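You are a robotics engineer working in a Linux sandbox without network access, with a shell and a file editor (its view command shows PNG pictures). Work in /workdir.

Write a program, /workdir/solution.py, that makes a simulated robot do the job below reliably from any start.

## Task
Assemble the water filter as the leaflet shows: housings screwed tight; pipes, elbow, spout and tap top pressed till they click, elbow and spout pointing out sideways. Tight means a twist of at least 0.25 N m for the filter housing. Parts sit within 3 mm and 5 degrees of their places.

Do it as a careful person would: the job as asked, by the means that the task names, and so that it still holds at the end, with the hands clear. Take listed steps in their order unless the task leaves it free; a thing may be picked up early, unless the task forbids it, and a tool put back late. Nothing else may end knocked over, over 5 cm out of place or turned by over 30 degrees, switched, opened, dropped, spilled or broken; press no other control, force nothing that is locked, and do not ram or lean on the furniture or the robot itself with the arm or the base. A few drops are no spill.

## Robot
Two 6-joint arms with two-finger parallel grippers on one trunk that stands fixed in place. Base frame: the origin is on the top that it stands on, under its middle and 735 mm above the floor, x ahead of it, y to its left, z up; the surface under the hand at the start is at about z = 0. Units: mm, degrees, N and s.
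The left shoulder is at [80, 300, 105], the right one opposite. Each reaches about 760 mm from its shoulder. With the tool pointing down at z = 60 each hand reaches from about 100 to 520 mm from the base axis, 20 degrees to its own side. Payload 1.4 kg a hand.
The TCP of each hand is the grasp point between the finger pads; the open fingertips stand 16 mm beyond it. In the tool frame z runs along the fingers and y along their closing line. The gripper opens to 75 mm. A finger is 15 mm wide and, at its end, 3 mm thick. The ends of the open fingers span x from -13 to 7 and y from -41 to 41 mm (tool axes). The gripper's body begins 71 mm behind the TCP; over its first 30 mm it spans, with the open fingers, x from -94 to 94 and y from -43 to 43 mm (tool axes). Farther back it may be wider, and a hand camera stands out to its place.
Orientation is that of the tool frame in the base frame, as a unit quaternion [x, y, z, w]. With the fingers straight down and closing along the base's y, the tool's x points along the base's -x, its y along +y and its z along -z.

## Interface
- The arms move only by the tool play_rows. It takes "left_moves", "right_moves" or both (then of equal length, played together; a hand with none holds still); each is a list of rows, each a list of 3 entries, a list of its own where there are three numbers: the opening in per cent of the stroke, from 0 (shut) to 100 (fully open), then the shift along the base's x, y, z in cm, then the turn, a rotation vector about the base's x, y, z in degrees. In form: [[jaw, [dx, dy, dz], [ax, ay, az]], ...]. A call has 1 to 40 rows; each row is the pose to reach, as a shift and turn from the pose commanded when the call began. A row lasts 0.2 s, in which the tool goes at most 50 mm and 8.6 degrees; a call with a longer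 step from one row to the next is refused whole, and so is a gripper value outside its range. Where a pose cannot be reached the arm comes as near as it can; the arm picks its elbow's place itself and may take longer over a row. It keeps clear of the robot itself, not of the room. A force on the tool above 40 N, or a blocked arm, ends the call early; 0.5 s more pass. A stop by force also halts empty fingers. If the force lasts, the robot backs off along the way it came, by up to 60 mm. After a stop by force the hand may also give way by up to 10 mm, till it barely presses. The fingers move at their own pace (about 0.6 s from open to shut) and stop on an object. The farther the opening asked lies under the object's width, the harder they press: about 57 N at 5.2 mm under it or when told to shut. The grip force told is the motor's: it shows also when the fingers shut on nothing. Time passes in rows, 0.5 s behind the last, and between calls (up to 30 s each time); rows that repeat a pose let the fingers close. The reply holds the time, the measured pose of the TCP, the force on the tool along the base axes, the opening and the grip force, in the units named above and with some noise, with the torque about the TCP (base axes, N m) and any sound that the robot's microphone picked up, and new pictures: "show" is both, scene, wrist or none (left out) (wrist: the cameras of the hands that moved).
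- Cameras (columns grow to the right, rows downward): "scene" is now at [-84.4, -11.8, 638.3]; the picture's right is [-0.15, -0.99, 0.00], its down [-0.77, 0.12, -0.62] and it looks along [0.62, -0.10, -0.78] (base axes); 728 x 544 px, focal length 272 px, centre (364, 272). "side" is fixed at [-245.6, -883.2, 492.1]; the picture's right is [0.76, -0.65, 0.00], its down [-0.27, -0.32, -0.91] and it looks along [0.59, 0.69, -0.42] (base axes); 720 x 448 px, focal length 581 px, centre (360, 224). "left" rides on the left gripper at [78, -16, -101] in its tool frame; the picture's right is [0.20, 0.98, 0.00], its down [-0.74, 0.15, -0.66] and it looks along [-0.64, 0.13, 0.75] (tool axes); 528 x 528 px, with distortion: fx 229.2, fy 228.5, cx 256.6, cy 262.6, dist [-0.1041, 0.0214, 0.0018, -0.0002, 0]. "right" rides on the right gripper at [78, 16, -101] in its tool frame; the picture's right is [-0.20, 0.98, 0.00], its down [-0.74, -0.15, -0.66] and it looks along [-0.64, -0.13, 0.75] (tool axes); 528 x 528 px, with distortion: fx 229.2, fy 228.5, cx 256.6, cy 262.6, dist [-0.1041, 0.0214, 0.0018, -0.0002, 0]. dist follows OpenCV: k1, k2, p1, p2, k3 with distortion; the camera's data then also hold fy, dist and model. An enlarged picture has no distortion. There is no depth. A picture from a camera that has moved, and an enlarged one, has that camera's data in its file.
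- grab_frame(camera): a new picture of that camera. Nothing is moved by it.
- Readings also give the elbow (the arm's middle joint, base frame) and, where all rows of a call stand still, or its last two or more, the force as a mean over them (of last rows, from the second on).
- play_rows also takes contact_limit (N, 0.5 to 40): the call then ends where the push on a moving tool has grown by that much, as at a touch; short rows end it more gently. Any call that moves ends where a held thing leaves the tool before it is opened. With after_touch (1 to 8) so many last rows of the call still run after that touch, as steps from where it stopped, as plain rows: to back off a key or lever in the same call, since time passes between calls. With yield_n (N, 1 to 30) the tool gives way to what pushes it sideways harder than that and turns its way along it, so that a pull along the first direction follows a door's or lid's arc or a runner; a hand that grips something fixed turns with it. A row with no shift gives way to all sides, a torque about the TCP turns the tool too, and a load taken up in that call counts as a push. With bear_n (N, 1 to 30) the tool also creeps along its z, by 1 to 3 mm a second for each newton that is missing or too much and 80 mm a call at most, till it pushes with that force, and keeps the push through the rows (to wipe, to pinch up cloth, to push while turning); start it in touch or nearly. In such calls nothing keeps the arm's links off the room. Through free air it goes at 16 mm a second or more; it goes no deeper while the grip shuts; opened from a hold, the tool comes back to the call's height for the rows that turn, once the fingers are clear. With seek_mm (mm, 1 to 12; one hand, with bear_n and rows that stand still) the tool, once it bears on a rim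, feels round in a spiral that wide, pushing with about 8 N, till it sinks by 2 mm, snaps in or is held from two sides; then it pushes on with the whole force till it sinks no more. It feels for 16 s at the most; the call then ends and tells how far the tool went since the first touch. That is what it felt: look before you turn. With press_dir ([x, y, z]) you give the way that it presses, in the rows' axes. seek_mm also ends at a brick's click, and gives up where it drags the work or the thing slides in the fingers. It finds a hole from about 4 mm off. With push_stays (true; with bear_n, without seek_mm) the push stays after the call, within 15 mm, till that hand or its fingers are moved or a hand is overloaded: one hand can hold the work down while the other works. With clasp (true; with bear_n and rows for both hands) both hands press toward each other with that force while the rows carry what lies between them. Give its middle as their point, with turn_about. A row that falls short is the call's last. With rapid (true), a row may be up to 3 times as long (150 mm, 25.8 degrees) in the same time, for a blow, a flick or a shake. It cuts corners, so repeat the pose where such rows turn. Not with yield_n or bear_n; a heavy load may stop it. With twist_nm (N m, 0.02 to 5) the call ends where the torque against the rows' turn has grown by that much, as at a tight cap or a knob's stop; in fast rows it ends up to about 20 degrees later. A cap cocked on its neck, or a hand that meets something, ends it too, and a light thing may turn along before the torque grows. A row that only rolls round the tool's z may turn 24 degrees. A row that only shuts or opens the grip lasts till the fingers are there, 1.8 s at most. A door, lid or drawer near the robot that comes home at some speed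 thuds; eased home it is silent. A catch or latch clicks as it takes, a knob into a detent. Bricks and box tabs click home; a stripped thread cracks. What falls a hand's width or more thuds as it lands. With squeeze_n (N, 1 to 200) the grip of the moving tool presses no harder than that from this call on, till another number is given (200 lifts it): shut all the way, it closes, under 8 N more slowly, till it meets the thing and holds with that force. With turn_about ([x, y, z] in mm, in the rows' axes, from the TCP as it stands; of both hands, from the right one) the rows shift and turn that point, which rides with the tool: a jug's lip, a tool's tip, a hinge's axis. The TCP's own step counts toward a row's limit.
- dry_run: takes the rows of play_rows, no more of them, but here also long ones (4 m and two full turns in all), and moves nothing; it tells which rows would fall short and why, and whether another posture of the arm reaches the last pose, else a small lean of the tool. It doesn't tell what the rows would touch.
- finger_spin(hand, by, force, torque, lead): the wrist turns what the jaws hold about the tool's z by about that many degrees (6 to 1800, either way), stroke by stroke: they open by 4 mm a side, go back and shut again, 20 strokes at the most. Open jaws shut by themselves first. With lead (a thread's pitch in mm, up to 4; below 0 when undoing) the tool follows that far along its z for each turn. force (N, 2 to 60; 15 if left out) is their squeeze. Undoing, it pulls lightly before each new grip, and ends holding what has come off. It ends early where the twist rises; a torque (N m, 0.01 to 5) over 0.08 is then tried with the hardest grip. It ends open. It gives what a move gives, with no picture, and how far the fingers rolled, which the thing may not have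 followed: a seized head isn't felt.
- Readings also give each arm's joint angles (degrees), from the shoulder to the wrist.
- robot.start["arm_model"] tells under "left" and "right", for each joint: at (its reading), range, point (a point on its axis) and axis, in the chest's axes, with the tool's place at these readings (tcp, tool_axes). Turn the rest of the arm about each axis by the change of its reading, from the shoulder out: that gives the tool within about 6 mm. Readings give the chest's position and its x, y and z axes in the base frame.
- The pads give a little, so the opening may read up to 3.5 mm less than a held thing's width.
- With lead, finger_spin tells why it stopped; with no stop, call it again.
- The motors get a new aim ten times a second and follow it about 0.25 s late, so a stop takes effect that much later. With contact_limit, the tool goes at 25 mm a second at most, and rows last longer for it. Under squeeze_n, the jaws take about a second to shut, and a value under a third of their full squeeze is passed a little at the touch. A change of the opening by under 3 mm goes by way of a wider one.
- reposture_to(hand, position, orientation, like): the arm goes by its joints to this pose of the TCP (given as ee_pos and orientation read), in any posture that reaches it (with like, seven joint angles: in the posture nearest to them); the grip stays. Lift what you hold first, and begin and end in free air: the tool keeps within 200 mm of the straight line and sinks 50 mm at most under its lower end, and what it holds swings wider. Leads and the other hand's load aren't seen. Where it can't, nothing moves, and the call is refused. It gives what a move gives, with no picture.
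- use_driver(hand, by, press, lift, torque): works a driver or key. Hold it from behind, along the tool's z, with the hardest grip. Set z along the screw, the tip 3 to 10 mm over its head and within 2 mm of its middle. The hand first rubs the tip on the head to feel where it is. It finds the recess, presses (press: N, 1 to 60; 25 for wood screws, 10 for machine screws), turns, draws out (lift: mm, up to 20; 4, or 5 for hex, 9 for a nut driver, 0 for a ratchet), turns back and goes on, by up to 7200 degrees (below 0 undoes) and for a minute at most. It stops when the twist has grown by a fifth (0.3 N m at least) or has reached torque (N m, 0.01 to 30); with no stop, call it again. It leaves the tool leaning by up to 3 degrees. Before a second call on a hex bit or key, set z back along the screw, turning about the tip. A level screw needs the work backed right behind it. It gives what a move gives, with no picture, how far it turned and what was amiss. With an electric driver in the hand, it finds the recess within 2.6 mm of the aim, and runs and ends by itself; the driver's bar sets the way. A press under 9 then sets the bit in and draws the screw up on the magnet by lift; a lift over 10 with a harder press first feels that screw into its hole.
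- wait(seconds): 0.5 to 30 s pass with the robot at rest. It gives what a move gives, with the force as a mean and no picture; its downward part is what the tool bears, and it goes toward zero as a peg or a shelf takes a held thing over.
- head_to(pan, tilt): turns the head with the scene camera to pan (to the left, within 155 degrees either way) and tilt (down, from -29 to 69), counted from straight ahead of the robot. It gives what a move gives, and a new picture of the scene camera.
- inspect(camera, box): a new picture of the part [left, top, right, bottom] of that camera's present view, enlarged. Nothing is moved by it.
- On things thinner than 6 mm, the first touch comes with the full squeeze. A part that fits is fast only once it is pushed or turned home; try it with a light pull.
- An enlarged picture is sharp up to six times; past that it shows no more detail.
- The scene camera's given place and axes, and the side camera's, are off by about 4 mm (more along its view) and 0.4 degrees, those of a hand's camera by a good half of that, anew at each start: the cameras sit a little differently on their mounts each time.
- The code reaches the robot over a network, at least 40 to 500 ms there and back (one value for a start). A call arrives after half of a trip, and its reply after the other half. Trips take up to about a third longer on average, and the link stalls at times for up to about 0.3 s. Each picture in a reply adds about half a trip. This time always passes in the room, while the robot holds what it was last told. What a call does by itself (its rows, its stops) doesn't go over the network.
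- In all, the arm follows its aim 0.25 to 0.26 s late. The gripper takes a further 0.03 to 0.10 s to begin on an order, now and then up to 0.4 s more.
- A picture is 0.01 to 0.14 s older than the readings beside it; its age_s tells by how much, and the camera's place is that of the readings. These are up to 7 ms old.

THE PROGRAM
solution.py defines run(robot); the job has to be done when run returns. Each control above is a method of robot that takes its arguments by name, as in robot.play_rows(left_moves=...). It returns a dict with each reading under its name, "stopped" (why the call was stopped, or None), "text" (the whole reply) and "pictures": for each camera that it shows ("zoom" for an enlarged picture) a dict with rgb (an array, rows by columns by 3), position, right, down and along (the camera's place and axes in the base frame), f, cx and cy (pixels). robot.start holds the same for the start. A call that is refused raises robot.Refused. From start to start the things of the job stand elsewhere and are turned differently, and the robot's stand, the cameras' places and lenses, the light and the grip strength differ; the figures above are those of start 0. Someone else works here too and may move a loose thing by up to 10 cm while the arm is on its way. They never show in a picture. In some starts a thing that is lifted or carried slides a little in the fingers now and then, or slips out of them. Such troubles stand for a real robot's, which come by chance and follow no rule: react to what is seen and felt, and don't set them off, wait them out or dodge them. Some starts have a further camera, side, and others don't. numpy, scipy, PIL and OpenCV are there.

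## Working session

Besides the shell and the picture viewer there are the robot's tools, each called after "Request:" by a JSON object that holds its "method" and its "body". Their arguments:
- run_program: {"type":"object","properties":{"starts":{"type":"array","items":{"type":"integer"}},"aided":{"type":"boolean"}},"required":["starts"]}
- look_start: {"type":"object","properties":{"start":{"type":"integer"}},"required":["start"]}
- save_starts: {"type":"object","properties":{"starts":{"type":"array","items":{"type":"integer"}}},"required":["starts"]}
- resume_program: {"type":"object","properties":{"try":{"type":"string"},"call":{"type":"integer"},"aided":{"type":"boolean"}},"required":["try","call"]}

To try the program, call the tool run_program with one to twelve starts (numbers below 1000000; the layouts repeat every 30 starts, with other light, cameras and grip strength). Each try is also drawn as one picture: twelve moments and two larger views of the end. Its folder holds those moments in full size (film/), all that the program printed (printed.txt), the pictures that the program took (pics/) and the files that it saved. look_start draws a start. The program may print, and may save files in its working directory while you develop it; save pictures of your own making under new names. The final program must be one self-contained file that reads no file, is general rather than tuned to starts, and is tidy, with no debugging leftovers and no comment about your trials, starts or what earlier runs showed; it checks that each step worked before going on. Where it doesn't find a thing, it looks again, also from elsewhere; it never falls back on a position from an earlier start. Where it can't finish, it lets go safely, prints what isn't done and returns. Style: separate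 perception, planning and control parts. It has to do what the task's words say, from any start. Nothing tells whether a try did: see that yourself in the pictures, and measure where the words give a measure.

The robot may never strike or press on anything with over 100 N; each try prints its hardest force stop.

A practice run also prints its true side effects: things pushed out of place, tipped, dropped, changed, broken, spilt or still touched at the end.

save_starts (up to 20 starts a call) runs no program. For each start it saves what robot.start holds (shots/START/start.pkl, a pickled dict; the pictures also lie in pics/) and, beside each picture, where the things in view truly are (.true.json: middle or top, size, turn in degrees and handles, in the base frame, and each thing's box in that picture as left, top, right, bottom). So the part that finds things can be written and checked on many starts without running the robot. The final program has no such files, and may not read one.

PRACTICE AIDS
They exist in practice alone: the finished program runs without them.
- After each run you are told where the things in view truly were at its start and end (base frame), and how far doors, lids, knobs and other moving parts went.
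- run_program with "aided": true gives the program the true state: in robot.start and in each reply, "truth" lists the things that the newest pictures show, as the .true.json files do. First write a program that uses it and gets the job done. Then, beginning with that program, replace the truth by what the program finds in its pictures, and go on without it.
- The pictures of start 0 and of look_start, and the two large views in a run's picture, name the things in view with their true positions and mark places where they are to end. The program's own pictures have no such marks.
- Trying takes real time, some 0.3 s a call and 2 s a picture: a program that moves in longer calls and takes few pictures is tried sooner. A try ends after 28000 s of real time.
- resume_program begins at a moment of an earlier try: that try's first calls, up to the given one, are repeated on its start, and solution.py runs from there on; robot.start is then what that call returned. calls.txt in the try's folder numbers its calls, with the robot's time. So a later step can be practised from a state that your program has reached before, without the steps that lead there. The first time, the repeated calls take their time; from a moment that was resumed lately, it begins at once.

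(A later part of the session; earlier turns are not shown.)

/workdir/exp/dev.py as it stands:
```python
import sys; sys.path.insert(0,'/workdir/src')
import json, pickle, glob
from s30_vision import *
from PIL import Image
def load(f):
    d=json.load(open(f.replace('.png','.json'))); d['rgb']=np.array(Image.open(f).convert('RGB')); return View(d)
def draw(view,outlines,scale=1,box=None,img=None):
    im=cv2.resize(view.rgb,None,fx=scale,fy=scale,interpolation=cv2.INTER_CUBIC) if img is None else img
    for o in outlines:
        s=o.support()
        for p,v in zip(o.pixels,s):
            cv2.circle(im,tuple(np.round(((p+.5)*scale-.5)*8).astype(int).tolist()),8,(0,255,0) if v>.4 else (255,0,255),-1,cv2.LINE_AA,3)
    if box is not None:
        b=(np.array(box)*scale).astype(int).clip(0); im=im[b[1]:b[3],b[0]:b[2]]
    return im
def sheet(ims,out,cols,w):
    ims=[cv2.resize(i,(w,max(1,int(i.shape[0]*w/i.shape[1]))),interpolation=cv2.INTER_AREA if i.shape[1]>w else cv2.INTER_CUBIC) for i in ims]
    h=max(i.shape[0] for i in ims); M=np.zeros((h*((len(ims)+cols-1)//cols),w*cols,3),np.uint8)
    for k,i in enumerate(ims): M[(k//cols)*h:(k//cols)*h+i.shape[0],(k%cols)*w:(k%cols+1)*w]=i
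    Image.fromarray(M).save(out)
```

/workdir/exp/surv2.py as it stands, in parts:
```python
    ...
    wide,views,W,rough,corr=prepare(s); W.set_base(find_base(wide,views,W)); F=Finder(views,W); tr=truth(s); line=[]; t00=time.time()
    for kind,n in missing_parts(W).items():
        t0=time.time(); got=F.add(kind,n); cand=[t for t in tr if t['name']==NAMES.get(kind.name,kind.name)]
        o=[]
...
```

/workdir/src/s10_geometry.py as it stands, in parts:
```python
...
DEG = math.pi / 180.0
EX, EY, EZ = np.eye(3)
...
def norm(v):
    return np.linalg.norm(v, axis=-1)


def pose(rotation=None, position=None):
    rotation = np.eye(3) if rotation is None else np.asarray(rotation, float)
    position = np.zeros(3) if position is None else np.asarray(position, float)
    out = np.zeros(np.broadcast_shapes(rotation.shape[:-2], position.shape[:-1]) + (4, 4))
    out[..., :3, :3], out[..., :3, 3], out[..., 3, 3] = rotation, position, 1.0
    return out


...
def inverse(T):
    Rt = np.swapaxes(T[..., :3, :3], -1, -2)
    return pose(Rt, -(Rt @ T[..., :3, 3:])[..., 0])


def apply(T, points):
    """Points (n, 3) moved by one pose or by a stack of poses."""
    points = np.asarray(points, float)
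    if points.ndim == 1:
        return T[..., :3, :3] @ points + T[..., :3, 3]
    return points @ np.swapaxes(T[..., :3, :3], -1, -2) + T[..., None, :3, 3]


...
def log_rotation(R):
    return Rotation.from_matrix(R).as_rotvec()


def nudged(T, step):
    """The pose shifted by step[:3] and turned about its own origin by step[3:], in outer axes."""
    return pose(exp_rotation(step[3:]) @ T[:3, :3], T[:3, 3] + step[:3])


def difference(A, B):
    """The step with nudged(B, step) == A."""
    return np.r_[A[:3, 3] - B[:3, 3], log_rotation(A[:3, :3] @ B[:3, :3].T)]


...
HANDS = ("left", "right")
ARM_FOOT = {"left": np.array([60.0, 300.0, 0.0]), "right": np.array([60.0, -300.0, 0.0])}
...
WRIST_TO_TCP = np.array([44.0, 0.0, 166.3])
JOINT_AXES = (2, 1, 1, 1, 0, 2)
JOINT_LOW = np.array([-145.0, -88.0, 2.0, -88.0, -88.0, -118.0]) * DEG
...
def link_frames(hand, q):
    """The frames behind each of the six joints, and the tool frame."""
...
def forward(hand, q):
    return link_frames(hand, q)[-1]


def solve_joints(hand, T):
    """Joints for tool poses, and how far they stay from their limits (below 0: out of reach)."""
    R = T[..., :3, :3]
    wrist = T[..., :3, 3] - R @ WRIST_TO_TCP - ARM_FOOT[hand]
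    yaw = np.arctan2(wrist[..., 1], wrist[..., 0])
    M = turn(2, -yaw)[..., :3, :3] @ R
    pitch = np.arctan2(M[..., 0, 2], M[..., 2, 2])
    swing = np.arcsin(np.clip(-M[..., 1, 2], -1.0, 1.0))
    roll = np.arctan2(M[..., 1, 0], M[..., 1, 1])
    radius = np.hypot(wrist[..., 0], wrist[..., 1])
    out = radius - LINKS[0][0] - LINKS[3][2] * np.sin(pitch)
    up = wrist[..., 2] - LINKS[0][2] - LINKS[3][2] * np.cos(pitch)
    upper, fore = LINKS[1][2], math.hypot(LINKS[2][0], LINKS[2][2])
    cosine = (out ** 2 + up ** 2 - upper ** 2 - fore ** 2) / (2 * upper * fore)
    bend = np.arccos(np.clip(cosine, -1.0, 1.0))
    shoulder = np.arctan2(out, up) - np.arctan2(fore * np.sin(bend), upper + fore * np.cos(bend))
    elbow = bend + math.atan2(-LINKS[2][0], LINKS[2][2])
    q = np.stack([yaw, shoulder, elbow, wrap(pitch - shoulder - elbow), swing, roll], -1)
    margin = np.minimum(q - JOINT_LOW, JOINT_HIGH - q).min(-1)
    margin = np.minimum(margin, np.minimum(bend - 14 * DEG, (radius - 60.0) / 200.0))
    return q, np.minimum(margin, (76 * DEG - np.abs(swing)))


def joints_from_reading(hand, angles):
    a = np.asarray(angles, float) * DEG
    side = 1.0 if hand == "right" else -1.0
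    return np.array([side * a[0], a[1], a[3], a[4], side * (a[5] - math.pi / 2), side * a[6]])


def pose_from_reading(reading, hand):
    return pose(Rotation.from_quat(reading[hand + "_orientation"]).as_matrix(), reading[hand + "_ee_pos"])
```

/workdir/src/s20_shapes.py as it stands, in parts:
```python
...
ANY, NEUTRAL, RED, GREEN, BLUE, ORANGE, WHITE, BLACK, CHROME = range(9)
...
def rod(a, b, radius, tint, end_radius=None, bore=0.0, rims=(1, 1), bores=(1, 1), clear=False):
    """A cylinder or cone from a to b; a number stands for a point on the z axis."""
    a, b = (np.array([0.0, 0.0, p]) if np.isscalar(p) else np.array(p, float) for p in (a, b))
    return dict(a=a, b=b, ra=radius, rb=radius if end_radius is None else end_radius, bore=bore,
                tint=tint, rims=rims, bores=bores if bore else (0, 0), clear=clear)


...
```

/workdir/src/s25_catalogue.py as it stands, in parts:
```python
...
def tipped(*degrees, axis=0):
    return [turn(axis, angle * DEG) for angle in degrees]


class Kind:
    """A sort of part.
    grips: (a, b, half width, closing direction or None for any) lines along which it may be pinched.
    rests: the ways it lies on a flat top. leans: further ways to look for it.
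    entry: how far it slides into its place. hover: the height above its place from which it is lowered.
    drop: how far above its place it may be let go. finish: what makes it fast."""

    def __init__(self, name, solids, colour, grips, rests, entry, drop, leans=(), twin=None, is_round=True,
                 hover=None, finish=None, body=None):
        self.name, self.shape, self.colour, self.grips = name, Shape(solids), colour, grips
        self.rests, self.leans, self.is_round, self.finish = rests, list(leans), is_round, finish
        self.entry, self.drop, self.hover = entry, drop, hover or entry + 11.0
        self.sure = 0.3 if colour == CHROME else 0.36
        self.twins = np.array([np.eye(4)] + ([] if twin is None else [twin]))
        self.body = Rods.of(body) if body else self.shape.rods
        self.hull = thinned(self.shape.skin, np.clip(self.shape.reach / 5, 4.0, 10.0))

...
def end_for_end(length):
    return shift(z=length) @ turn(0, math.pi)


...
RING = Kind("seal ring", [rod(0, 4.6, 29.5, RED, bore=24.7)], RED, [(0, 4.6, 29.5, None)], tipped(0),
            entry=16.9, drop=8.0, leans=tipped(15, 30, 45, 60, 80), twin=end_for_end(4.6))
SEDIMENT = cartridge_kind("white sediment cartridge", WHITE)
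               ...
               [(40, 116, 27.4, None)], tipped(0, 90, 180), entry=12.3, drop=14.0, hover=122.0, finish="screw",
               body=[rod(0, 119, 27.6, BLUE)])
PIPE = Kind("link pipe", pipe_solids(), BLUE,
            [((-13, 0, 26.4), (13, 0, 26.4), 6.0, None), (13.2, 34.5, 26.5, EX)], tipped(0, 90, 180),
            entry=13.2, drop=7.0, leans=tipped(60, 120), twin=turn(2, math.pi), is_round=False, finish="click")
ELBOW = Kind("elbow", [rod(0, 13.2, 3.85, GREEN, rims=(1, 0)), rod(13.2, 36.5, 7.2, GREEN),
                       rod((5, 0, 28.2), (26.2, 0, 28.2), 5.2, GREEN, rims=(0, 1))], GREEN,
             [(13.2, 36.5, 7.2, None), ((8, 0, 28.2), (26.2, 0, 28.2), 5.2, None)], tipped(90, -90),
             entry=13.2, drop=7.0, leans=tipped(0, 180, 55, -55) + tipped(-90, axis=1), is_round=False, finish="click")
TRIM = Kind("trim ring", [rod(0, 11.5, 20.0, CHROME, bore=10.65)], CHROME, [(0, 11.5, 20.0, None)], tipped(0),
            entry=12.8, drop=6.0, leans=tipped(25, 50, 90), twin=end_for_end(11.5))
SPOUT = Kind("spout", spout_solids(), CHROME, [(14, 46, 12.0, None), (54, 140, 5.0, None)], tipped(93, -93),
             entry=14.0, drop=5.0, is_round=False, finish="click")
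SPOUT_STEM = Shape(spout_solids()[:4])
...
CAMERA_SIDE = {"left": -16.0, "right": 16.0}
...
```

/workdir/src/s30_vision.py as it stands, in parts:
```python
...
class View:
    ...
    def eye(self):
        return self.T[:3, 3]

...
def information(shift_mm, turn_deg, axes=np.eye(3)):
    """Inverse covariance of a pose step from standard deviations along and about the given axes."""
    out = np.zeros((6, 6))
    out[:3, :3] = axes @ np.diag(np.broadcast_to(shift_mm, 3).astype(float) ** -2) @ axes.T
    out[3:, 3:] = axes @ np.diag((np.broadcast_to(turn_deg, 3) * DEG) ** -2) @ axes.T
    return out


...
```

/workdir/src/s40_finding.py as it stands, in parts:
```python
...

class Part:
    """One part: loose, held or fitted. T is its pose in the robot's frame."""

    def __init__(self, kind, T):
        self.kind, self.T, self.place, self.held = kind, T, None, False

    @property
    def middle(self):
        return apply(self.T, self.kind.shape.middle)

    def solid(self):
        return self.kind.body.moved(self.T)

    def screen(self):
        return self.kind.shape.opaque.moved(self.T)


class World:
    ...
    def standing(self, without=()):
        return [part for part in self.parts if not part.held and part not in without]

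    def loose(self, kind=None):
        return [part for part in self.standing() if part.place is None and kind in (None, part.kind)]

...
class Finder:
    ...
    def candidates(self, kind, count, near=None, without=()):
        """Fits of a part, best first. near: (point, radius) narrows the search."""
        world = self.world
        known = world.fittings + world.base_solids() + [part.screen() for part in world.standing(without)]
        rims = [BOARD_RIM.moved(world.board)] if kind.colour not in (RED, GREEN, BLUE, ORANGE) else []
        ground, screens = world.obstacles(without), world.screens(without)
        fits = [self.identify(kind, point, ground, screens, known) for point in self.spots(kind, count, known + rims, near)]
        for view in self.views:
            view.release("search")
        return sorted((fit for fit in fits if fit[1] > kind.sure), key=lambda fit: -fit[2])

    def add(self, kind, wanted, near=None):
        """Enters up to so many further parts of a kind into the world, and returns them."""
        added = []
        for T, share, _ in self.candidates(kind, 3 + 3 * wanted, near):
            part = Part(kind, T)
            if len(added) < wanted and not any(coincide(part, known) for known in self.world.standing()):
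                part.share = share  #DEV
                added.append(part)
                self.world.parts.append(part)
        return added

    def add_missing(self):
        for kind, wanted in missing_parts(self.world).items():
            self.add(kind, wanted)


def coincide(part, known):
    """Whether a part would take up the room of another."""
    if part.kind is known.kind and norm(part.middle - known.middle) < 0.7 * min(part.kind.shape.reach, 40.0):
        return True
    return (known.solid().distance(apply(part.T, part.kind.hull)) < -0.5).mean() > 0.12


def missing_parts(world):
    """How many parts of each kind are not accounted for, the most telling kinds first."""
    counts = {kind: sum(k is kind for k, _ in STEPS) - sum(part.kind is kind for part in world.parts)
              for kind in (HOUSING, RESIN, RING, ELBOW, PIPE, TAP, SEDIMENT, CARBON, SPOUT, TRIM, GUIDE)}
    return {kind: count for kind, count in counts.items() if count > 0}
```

View /workdir/v/a.png

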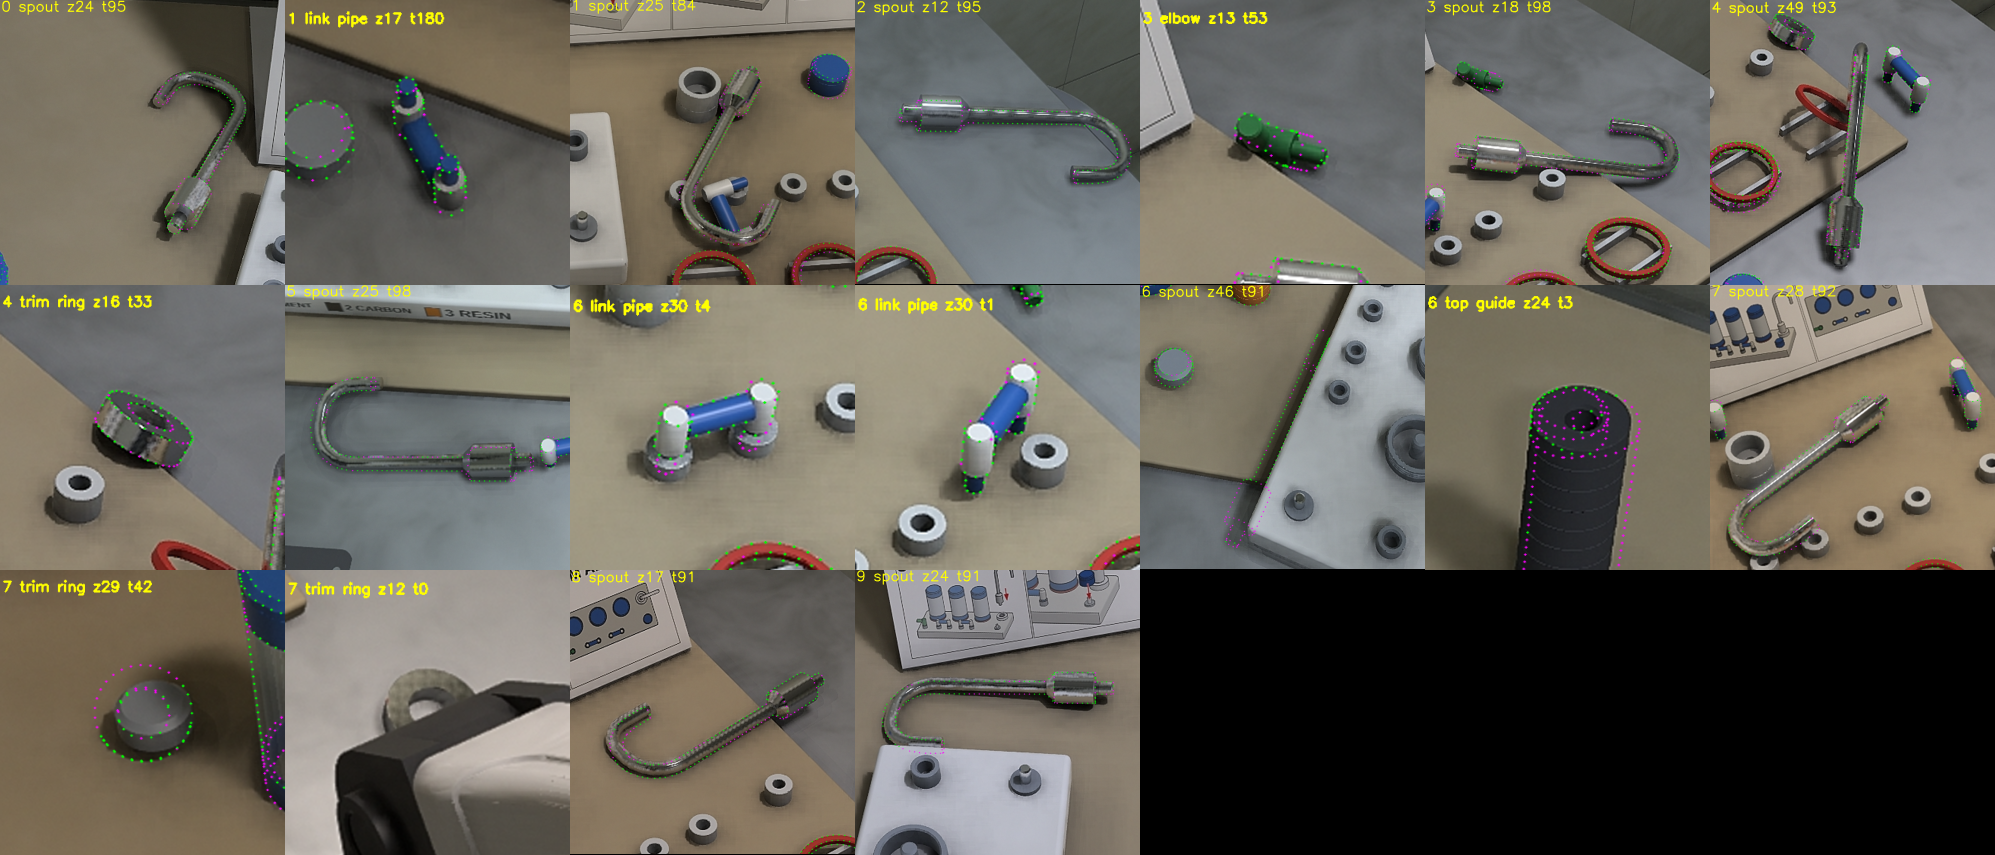

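```bash
cd /workdir && python3 - <<'EOF'
s=open('src/s40_finding.py').read()
s=s.replace('''    def add(self, kind, wanted, near=None):
        """Enters up to so many further parts of a kind into the world, and returns them."""
        added = []
        for T, share, _ in self.candidates(kind, 3 + 3 * wanted, near):
            part = Part(kind, T)
            if len(added) < wanted and not any(coincide(part, known) for known in self.world.standing()):
                part.share = share  #DEV
                added.append(part)
                self.world.parts.append(part)
        return added

    def add_missing(self):
        for kind, wanted in missing_parts(self.world).items():
            self.add(kind, wanted)
''','''    def add(self, kind, wanted, least, near=None):
        """Enters up to so many further parts of a kind into the world."""
        for T, share, _ in self.candidates(kind, 3 + 3 * wanted, near):
            part = Part(kind, T, doubtful=share < kind.sure)
            if wanted and share > least and not any(coincide(part, known) for known in self.world.standing()):
                part.share = share  #DEV
                self.world.parts.append(part)
                wanted -= 1

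    def add_missing(self, near=None):
        """Clear sightings go first, so that a poor match of one kind cannot take the place of another."""
        for strictness in (1.0, FAINT):
            for kind, wanted in missing_parts(self.world).items():
                self.add(kind, wanted, kind.sure * strictness, near)
''')
s=s.replace("if fit[1] > kind.sure)","if fit[1] > FAINT * kind.sure)")
s=s.replace('''    def __init__(self, kind, T):
        self.kind, self.T, self.place, self.held = kind, T, None, False
''','''    def __init__(self, kind, T, doubtful=False):
        self.kind, self.T, self.doubtful, self.place, self.held = kind, T, doubtful, None, False
''')
s=s.replace('''

class Part:''','''
FAINT = 0.68


class Part:''',1)
open('src/s40_finding.py','w').write(s)
s=open('src/s25_catalogue.py').read()
s=s.replace("        self.sure = 0.3 if colour == CHROME else 0.36\n","")
s=s.replace("hover=None, finish=None, body=None):","hover=None, finish=None, body=None, sure=0.55):")
s=s.replace("self.rests, self.leans, self.is_round, self.finish = rests, list(leans), is_round, finish","self.rests, self.leans, self.is_round, self.finish, self.sure = rests, list(leans), is_round, finish, sure")
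s=s.replace('''    drop: how far above its place it may be let go. finish: what makes it fast."""''','''    drop: how far above its place it may be let go. finish: what makes it fast.
    sure: the share of its outline that a clear sighting shows."""''')
s=s.replace("body=[rod(0, 119, 27.6, BLUE)])","body=[rod(0, 119, 27.6, BLUE)], sure=0.45)")
s=s.replace('''is_round=False, finish="click")
ELBOW''','''is_round=False, finish="click", sure=0.5)
ELBOW''')
s=s.replace('''entry=14.0, drop=5.0, is_round=False, finish="click")''','''entry=14.0, drop=5.0, is_round=False, finish="click", sure=0.42)''')
s=s.replace("leans=tipped(25, 50, 90), twin=end_for_end(11.5))","leans=tipped(25, 50, 90), twin=end_for_end(11.5), sure=0.52)")
s=s.replace("leans=tipped(15, 30, 45, 60, 80), twin=end_for_end(4.6))","leans=tipped(15, 30, 45, 60, 80), twin=end_for_end(4.6), sure=0.65)")
s=s.replace("[(13.2, 36.5, 7.2, None), ((8, 0, 28.2), (26.2, 0, 28.2), 5.2, None)], tipped(90, -90),","[(13.2, 36.5, 7.2, None), ((9.5, 0, 23), (9.5, 0, 33.4), 16.7, EX)], tipped(90, -90),")
open('src/s25_catalogue.py','w').write(s)
s=open('src/s10_geometry.py').read()
s=s.replace('''def solve_joints(hand, T):
    """Joints for tool poses, and how far they stay from their limits (below 0: out of reach)."""''','''def solve_joints(hand, T, offsets=0.0):
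    """Joints for tool poses, and how far they stay from their limits (below 0: out of reach).
    offsets: by how much the joints truly stand beyond their readings."""''')
s=s.replace('''swing, roll], -1)
    margin''','''swing, roll], -1) - offsets
    bend = np.where(cosine < 1.0, np.minimum(bend, bend + q[..., 2] - elbow), 0.0)
    margin''')
s=s.replace('''def joints_from_reading(hand, angles):
    a = np.asarray(angles, float) * DEG
    side = 1.0 if hand == "right" else -1.0
    return np.array([side * a[0], a[1], a[3], a[4], side * (a[5] - math.pi / 2), side * a[6]])
''','''def joint_effects(hand, q, point):
    """How a point that rides with the tool moves (mm) and turns for each joint's motion: 6 x 6."""
    frames = link_frames(hand, q)
    axes = np.array([frame[:3, axis] for frame, axis in zip(frames, JOINT_AXES)])
    return np.c_[np.cross(axes, point - np.array([frame[:3, 3] for frame in frames[:6]])), axes].T


def gravity_torques(hand, q):
    """The torque (N m) that the arm's own weight puts on each joint."""
    frames, torques = link_frames(hand, q), np.zeros(6)
    for link, centre, mass in LINK_MASSES:
        lift = joint_effects(hand, q, apply(frames[link], centre))[2]
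        torques[:link + 1] -= 9.81e-3 * mass * lift[:link + 1]
    return torques
''')
s=s.replace('''JOINT_AXES = ''','''LINK_MASSES = [(1, (0, 0, 132), 1.3), (2, (-50, 0, 130), 1.0), (3, (0, 0, 50), 0.45), (4, (0, 0, 10), 0.4), (5, (0, 0, 80), 0.7)]
JOINT_AXES = ''')
open('src/s10_geometry.py','w').write(s)
s=open('exp/surv2.py').read()
s=s.replace("    for kind,n in missing_parts(W).items():\n        t0=time.time(); got=F.add(kind,n);","    want=missing_parts(W); F.add_missing()\n    for kind,n in want.items():\n        got=W.loose(kind);")
open('exp/surv2.py','w').write(s)
EOF
cat > src/s50_calibration.py <<'EOF'
from s40_finding import *  #DEV

# ======================================================================================
# PERCEPTION, CALIBRATION: where the hands truly are, learnt from what their cameras see.
# ======================================================================================

# For each arm, means and standard deviations in degrees and millimetres, six of each:
# zero offsets, flex per N m, play, gear errors, local errors, the arm's footing, the camera's mount.
ARM_ERRORS = np.array([
    [(0, 0.55, 0.3, 0, 0, 0), (1.1,) * 6],
    [(0, 0.02, 0.14, 0.15, 0.14, 0), (0.001, 0.08, 0.1, 0.2, 0.2, 0.001)],
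    [(-0.25, -0.04, 0, 0, 0, -0.14), (0.07,) * 6],
    [(0, 0, 0, 0, -0.3, 0), (0.3,) * 6],
    [(0,) * 6, (0.1, 0.1, 0.12, 0.15, 0.15, 0.15)],
    [(0, 0, 0, 0, -0.6, 0), (7, 7, 2.5, 0.6, 0.8, 0.3)],
    [(0,) * 6, (2, 2, 2, 0.25, 0.25, 0.25)]], float)
IN_RADIANS = np.array([1.0, 1.0, 1.0, DEG, DEG, DEG])
MIDDLE_POSTURE = np.array([0.0, 0.0, 1.6, 1.0, 0.0, 0.0])
USUAL_TORQUES = np.array([0.0, 6.0, 4.8, 0.0, 0.0, 0.0])
CAMERA_AT = {hand: np.array([78.2, side, -100.3]) for hand, side in CAMERA_SIDE.items()}


def small_moves(steps, about):
    """Poses from rows of shifts (mm) and turns (degrees) about a point."""
    moves = pose(Rotation.from_rotvec(steps[..., 3:] * DEG).as_matrix(), steps[..., :3] + about)
    return moves @ pose(position=-about)


def spread(shift_mm, turn_deg):
    """The covariance of a pose step."""
    return np.linalg.inv(information(shift_mm, turn_deg))


class Calibration:
    """A Kalman filter over the errors of both arms and the pose of the base.
    A posture is (joint readings, by how many degrees the motors' aims lead them)."""

    def __init__(self):
        count = ARM_ERRORS[:, 0].size
        self.slots = {hand: np.arange(count) + k * count for k, hand in enumerate(HANDS)}
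        self.base_slots = np.arange(6) + 2 * count
        self.state = np.r_[np.tile(ARM_ERRORS[:, 0].ravel(), 2), np.zeros(6)]
        self.covariance = np.diag(np.r_[np.tile(ARM_ERRORS[:, 1].ravel(), 2), np.zeros(6)] ** 2)
        self.seen_from = {hand: np.zeros(6) for hand in HANDS}

    def errors(self, hand):
        return self.state[self.slots[hand]].reshape(-1, 6)

    def local_share(self, hand, q):
        """How much of the error last seen still holds in another posture."""
        return math.exp(-norm(q - self.seen_from[hand]) / 0.6)

    def joint_errors(self, hand, posture, errors):
        q, lead = posture
        causes = np.array([np.ones(6), gravity_torques(hand, q) - USUAL_TORQUES, np.clip(lead, -1.0, 1.0),
                           np.sin(q - MIDDLE_POSTURE), np.full(6, self.local_share(hand, q))])
        return DEG * np.sum(errors[..., :5, :] * causes, -2)

    def footing(self, hand):
        return small_moves(self.errors(hand)[5], ARM_FOOT[hand])

    def mount(self, hand):
        """The frame that the camera is truly fixed in, relative to the tool."""
        return small_moves(self.errors(hand)[6], CAMERA_AT[hand])

    def tool(self, hand, posture):
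        return self.footing(hand) @ forward(hand, posture[0] + self.joint_errors(hand, posture, self.errors(hand)))

    def joints_for(self, hand, T, lead=np.zeros(6)):
        """The readings at which the tool truly has a pose."""
        q = true = solve_joints(hand, inverse(self.footing(hand)) @ T)[0]
        for _ in range(3):
            q = true - self.joint_errors(hand, (q, lead), self.errors(hand))
        return q

    def kinematics(self, hand):
        return Kinematics(hand, self.footing(hand), DEG * self.errors(hand)[0])

    def place_view(self, view, hand, posture):
        view.T = self.tool(hand, posture) @ self.mount(hand) @ inverse(forward(hand, posture[0])) @ view.told

    def sensitivity(self, hand, posture, point):
        """How a thing at a point seems to shift and turn for each of the filter's unknowns."""
        count, h = len(self.slots[hand]), 1e-3
        errors = self.errors(hand) + h * np.r_[np.zeros((1, count)), np.eye(count)].reshape(count + 1, -1, 6)
        frames = (small_moves(errors[:, 5], ARM_FOOT[hand]) @ forward(hand, posture[0] + self.joint_errors(hand, posture, errors))
                  @ small_moves(errors[:, 6], CAMERA_AT[hand]))
        moves = frames[0] @ inverse(frames[1:])
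        slopes = np.zeros((6, len(self.state)))
        slopes[:, self.slots[hand]] = np.c_[apply(moves, point) - point, log_rotation(moves[:, :3, :3])].T / h
        return slopes

    def move_on(self, hand, q):
        """Lets the local errors fade on the way to a new posture."""
        share, slots = self.local_share(hand, q), self.slots[hand][24:30]
        self.state[slots] *= share
        self.covariance[slots] *= share
        self.covariance[:, slots] *= share
        self.covariance[slots, slots] += (1 - share ** 2) * ARM_ERRORS[4, 1] ** 2
        self.seen_from[hand] = q

    def loosen_base(self, shift_mm, turn_deg):
        self.covariance[np.ix_(self.base_slots, self.base_slots)] += spread(shift_mm, turn_deg)

    def expect(self, hand, posture, point, own_spread=None):
        """Before a fit: the sensitivity, and how firmly the thing is expected where it is thought to be.
        Without a spread of its own, the thing is the base."""
        slopes = self.sensitivity(hand, posture, point)
        if own_spread is None:
            slopes[:, self.base_slots], own_spread = np.eye(6), 0.0
        return slopes, np.linalg.inv(slopes @ self.covariance @ slopes.T + own_spread + spread(0.15, 0.04))

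    def learn(self, slopes, firmness, surprise, gained):
        """After a fit: takes in by how much it moved the thing. Returns the step of the base."""
        gain = self.covariance @ slopes.T @ firmness
        self.state += gain @ surprise
        self.covariance -= gain @ (np.linalg.inv(firmness) - np.linalg.inv(firmness + gained)) @ gain.T
        step = self.state[self.base_slots].copy()
        self.state[self.base_slots] = 0.0
        return step


class Kinematics:
    """One arm with its lasting errors, good for many poses at once."""

    def __init__(self, hand, footing, offsets):
        self.hand, self.footing, self.offsets = hand, footing, offsets

    def solve(self, T):
        return solve_joints(self.hand, inverse(self.footing) @ T, self.offsets)

    def frames(self, q):
        return [self.footing @ frame for frame in link_frames(self.hand, q + self.offsets)]

    def tool(self, q):
        return self.footing @ forward(self.hand, q + self.offsets)
EOF
cat > /tmp/a.py <<'EOF'
import sys; sys.path.insert(0,'/workdir/exp'); sys.path.insert(0,'/workdir/src')
from dev import *
from s50_calibration import *
np.set_printoptions(suppress=True,linewidth=200,precision=2)
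D=pickle.load(open('exp/basefit.pkl','rb'))
print('torque',np.mean([gravity_torques(d[1],solve_joints(d[1],pose_from_reading(d[5],d[1]))[0]) for d in D],0))
for run in ('004_start1','004_start8'):
    C=Calibration(); C.loosen_base(1.5,.3); B=None
    for h in HANDS:
      out=[]
      for d in [d for d in D if d[0]==run and d[1]==h and d[6]>.5]:
        B=d[2] if B is None else B
        q=solve_joints(h,pose_from_reading(d[5],h))[0]; post=(q,(d[8]-q)/DEG); C.move_on(h,q)
        cam=C.tool(h,post)@C.mount(h)@inverse(forward(h,q))@d[4]; seen=cam@inverse(d[3])@d[2]
        S,F=C.expect(h,post,B[:3,3]); z=difference(seen,B); dd=np.linalg.solve(F+d[7],d[7]@z)
        B=nudged(B,C.learn(S,F,dd,d[7])); out.append((norm(dd[:3]),dd@F@dd))
      out=np.array(out); print(run,h,out[:,0].round(1),'chi',np.median(out[:,1]).round(1),'mount',C.errors(h)[6,:3],np.sqrt(np.diag(C.covariance)[C.slots[h][36:39]]))
t=time.time(); [C.joints_for(h,C.tool(h,post)) for _ in range(10)]; print((time.time()-t)/10)
EOF
python3 /tmp/a.py; export OMP_NUM_THREADS=1 OPENBLAS_NUM_THREADS=1; (python3 exp/surv2.py 0 1 2 3 4 > /tmp/o1 2>&1 &  python3 exp/surv2.py 5 6 7 8 9 > /tmp/o2 2>&1; wait); cat /tmp/o1 /tmp/o2 | sed 's/housi.*seal/seal/'
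```

```text
torque [ 0.    4.69  5.58  0.69 -0.03 -0.  ]
004_start1 left [11.5  4.5  2.6  1.7  1.2  0.6  1.1  0.7  1.4  1.7  0.8  0.8  0.6  1.1  0.3  1.6  0.4  1.2  1.   0.7  0.9] chi 1.4 mount [-1.08 -3.05  0.96] [0.31 0.56 0.9 ]
004_start1 right [ 6.7 15.1  7.6  0.5  1.4  1.6  0.3  0.7  0.8  1.2  1.7  1.4  3.4  3.7  1.   0.3  0.5  2.7  1.2  1.3  2.1  3.2  1.9  2.1] chi 1.5 mount [ 1.59 -0.42  0.36] [0.29 0.55 0.79]
004_start8 left [3.  1.2 1.8 1.6 0.4 1.  0.8 1.2 0.5 1.2 1.7 0.4 1.2 1.6 0.5 1.4 1.2 1.4 1.2 0.5 0.4 1.  1.  1. ] chi 1.4 mount [ 0.58 -2.83  0.21] [0.27 0.56 0.81]
004_start8 right [20.1  6.9  1.6  1.   1.1  1.4  0.6  0.4  1.   1.6  0.6  0.6  1.   2.   1.1  1.2  0.8  1.   1.5  0.5  1.1  0.6  0.7  1.7] chi 1.3 mount [ 1.12 -0.69 -1.33] [0.31 0.58 0.86]
0.002288198471069336
0 seal[0.90/1 0.90/2 0.87/1] elbow[0.72] link[0.70/2 0.66/1] tap[0.78] white[0.85/1] black[0.88/1] spout[0.52] trim[0.66/1] top[0.75/1 0.65/1 0.70/1] 18s
1 seal[0.89/8 0.86/8 0.86/7] elbow[0.74] link[0.61/7 MISS] tap[0.62] white[0.75/7] black[0.91/7] spout[0.45] trim[0.71/8] top[0.77/6 0.70/7 0.62/7] 16s
2 seal[0.89/4 0.88/4 0.86/4] elbow[0.64] link[0.61/3 0.62/4] tap[0.69] white[0.85/3] black[0.86/4] spout[0.45] trim[0.68/3] top[0.76/4 0.67/4 0.69/4] 15s
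3 seal[0.88/9 0.84/9 0.83/9] elbow[0.42] link[0.60/10 0.54/8] tap[0.70] white[0.70/8] black[0.91/9] spout[0.52] trim[0.53/8] top[0.78/9 0.72/8 0.63/9] 17s
4 seal[0.90/5 0.89/4 0.53/5] elbow[0.69] link[0.68/3 0.65/4] tap[0.78] white[0.78/4] black[0.91/3] spout[0.47] trim[0.60/4] top[0.80/6 0.67/4 0.58/4] 17s
5 seal[0.86/6 0.85/6 0.85/7] elbow[0.69] link[0.70/6 0.55/6] tap[0.64] white[0.83/5] black[0.75/6] spout[0.51] trim[0.78/7] top[0.71/6 0.64/5 0.68/8] 18s
6 seal[0.86/7 0.85/7 0.86/6] elbow[0.75] link[0.58/6 0.54/5] tap[0.59] white[0.81/5] black[0.85/3] spout[0.39] trim[0.63/4] top[0.75/5 0.65/5 0.64/242] 19s
7 seal[0.87/4 0.88/4 0.86/4] elbow[0.79] link[0.60/4 0.54/4] tap[0.69] white[0.80/4] black[0.93/4] spout[0.47] trim[0.51/421/t47] top[0.79/4 0.68/4 MISS] 19s
8 seal[0.91/10 0.89/10 0.88/9] elbow[0.70] link[0.64/9 0.59/10] tap[0.73] white[0.81/8] black[0.91/9] spout[0.50] trim[0.73/11] top[0.76/7 0.75/7 0.61/7] 16s
9 seal[0.87/4 0.86/4 0.87/3] elbow[0.71] link[0.64/3 0.53/3] tap[0.68] white[0.88/3] black[0.92/3] spout[0.50] trim[0.66/3] top[0.81/4 0.80/4 0.69/3] 16s
```

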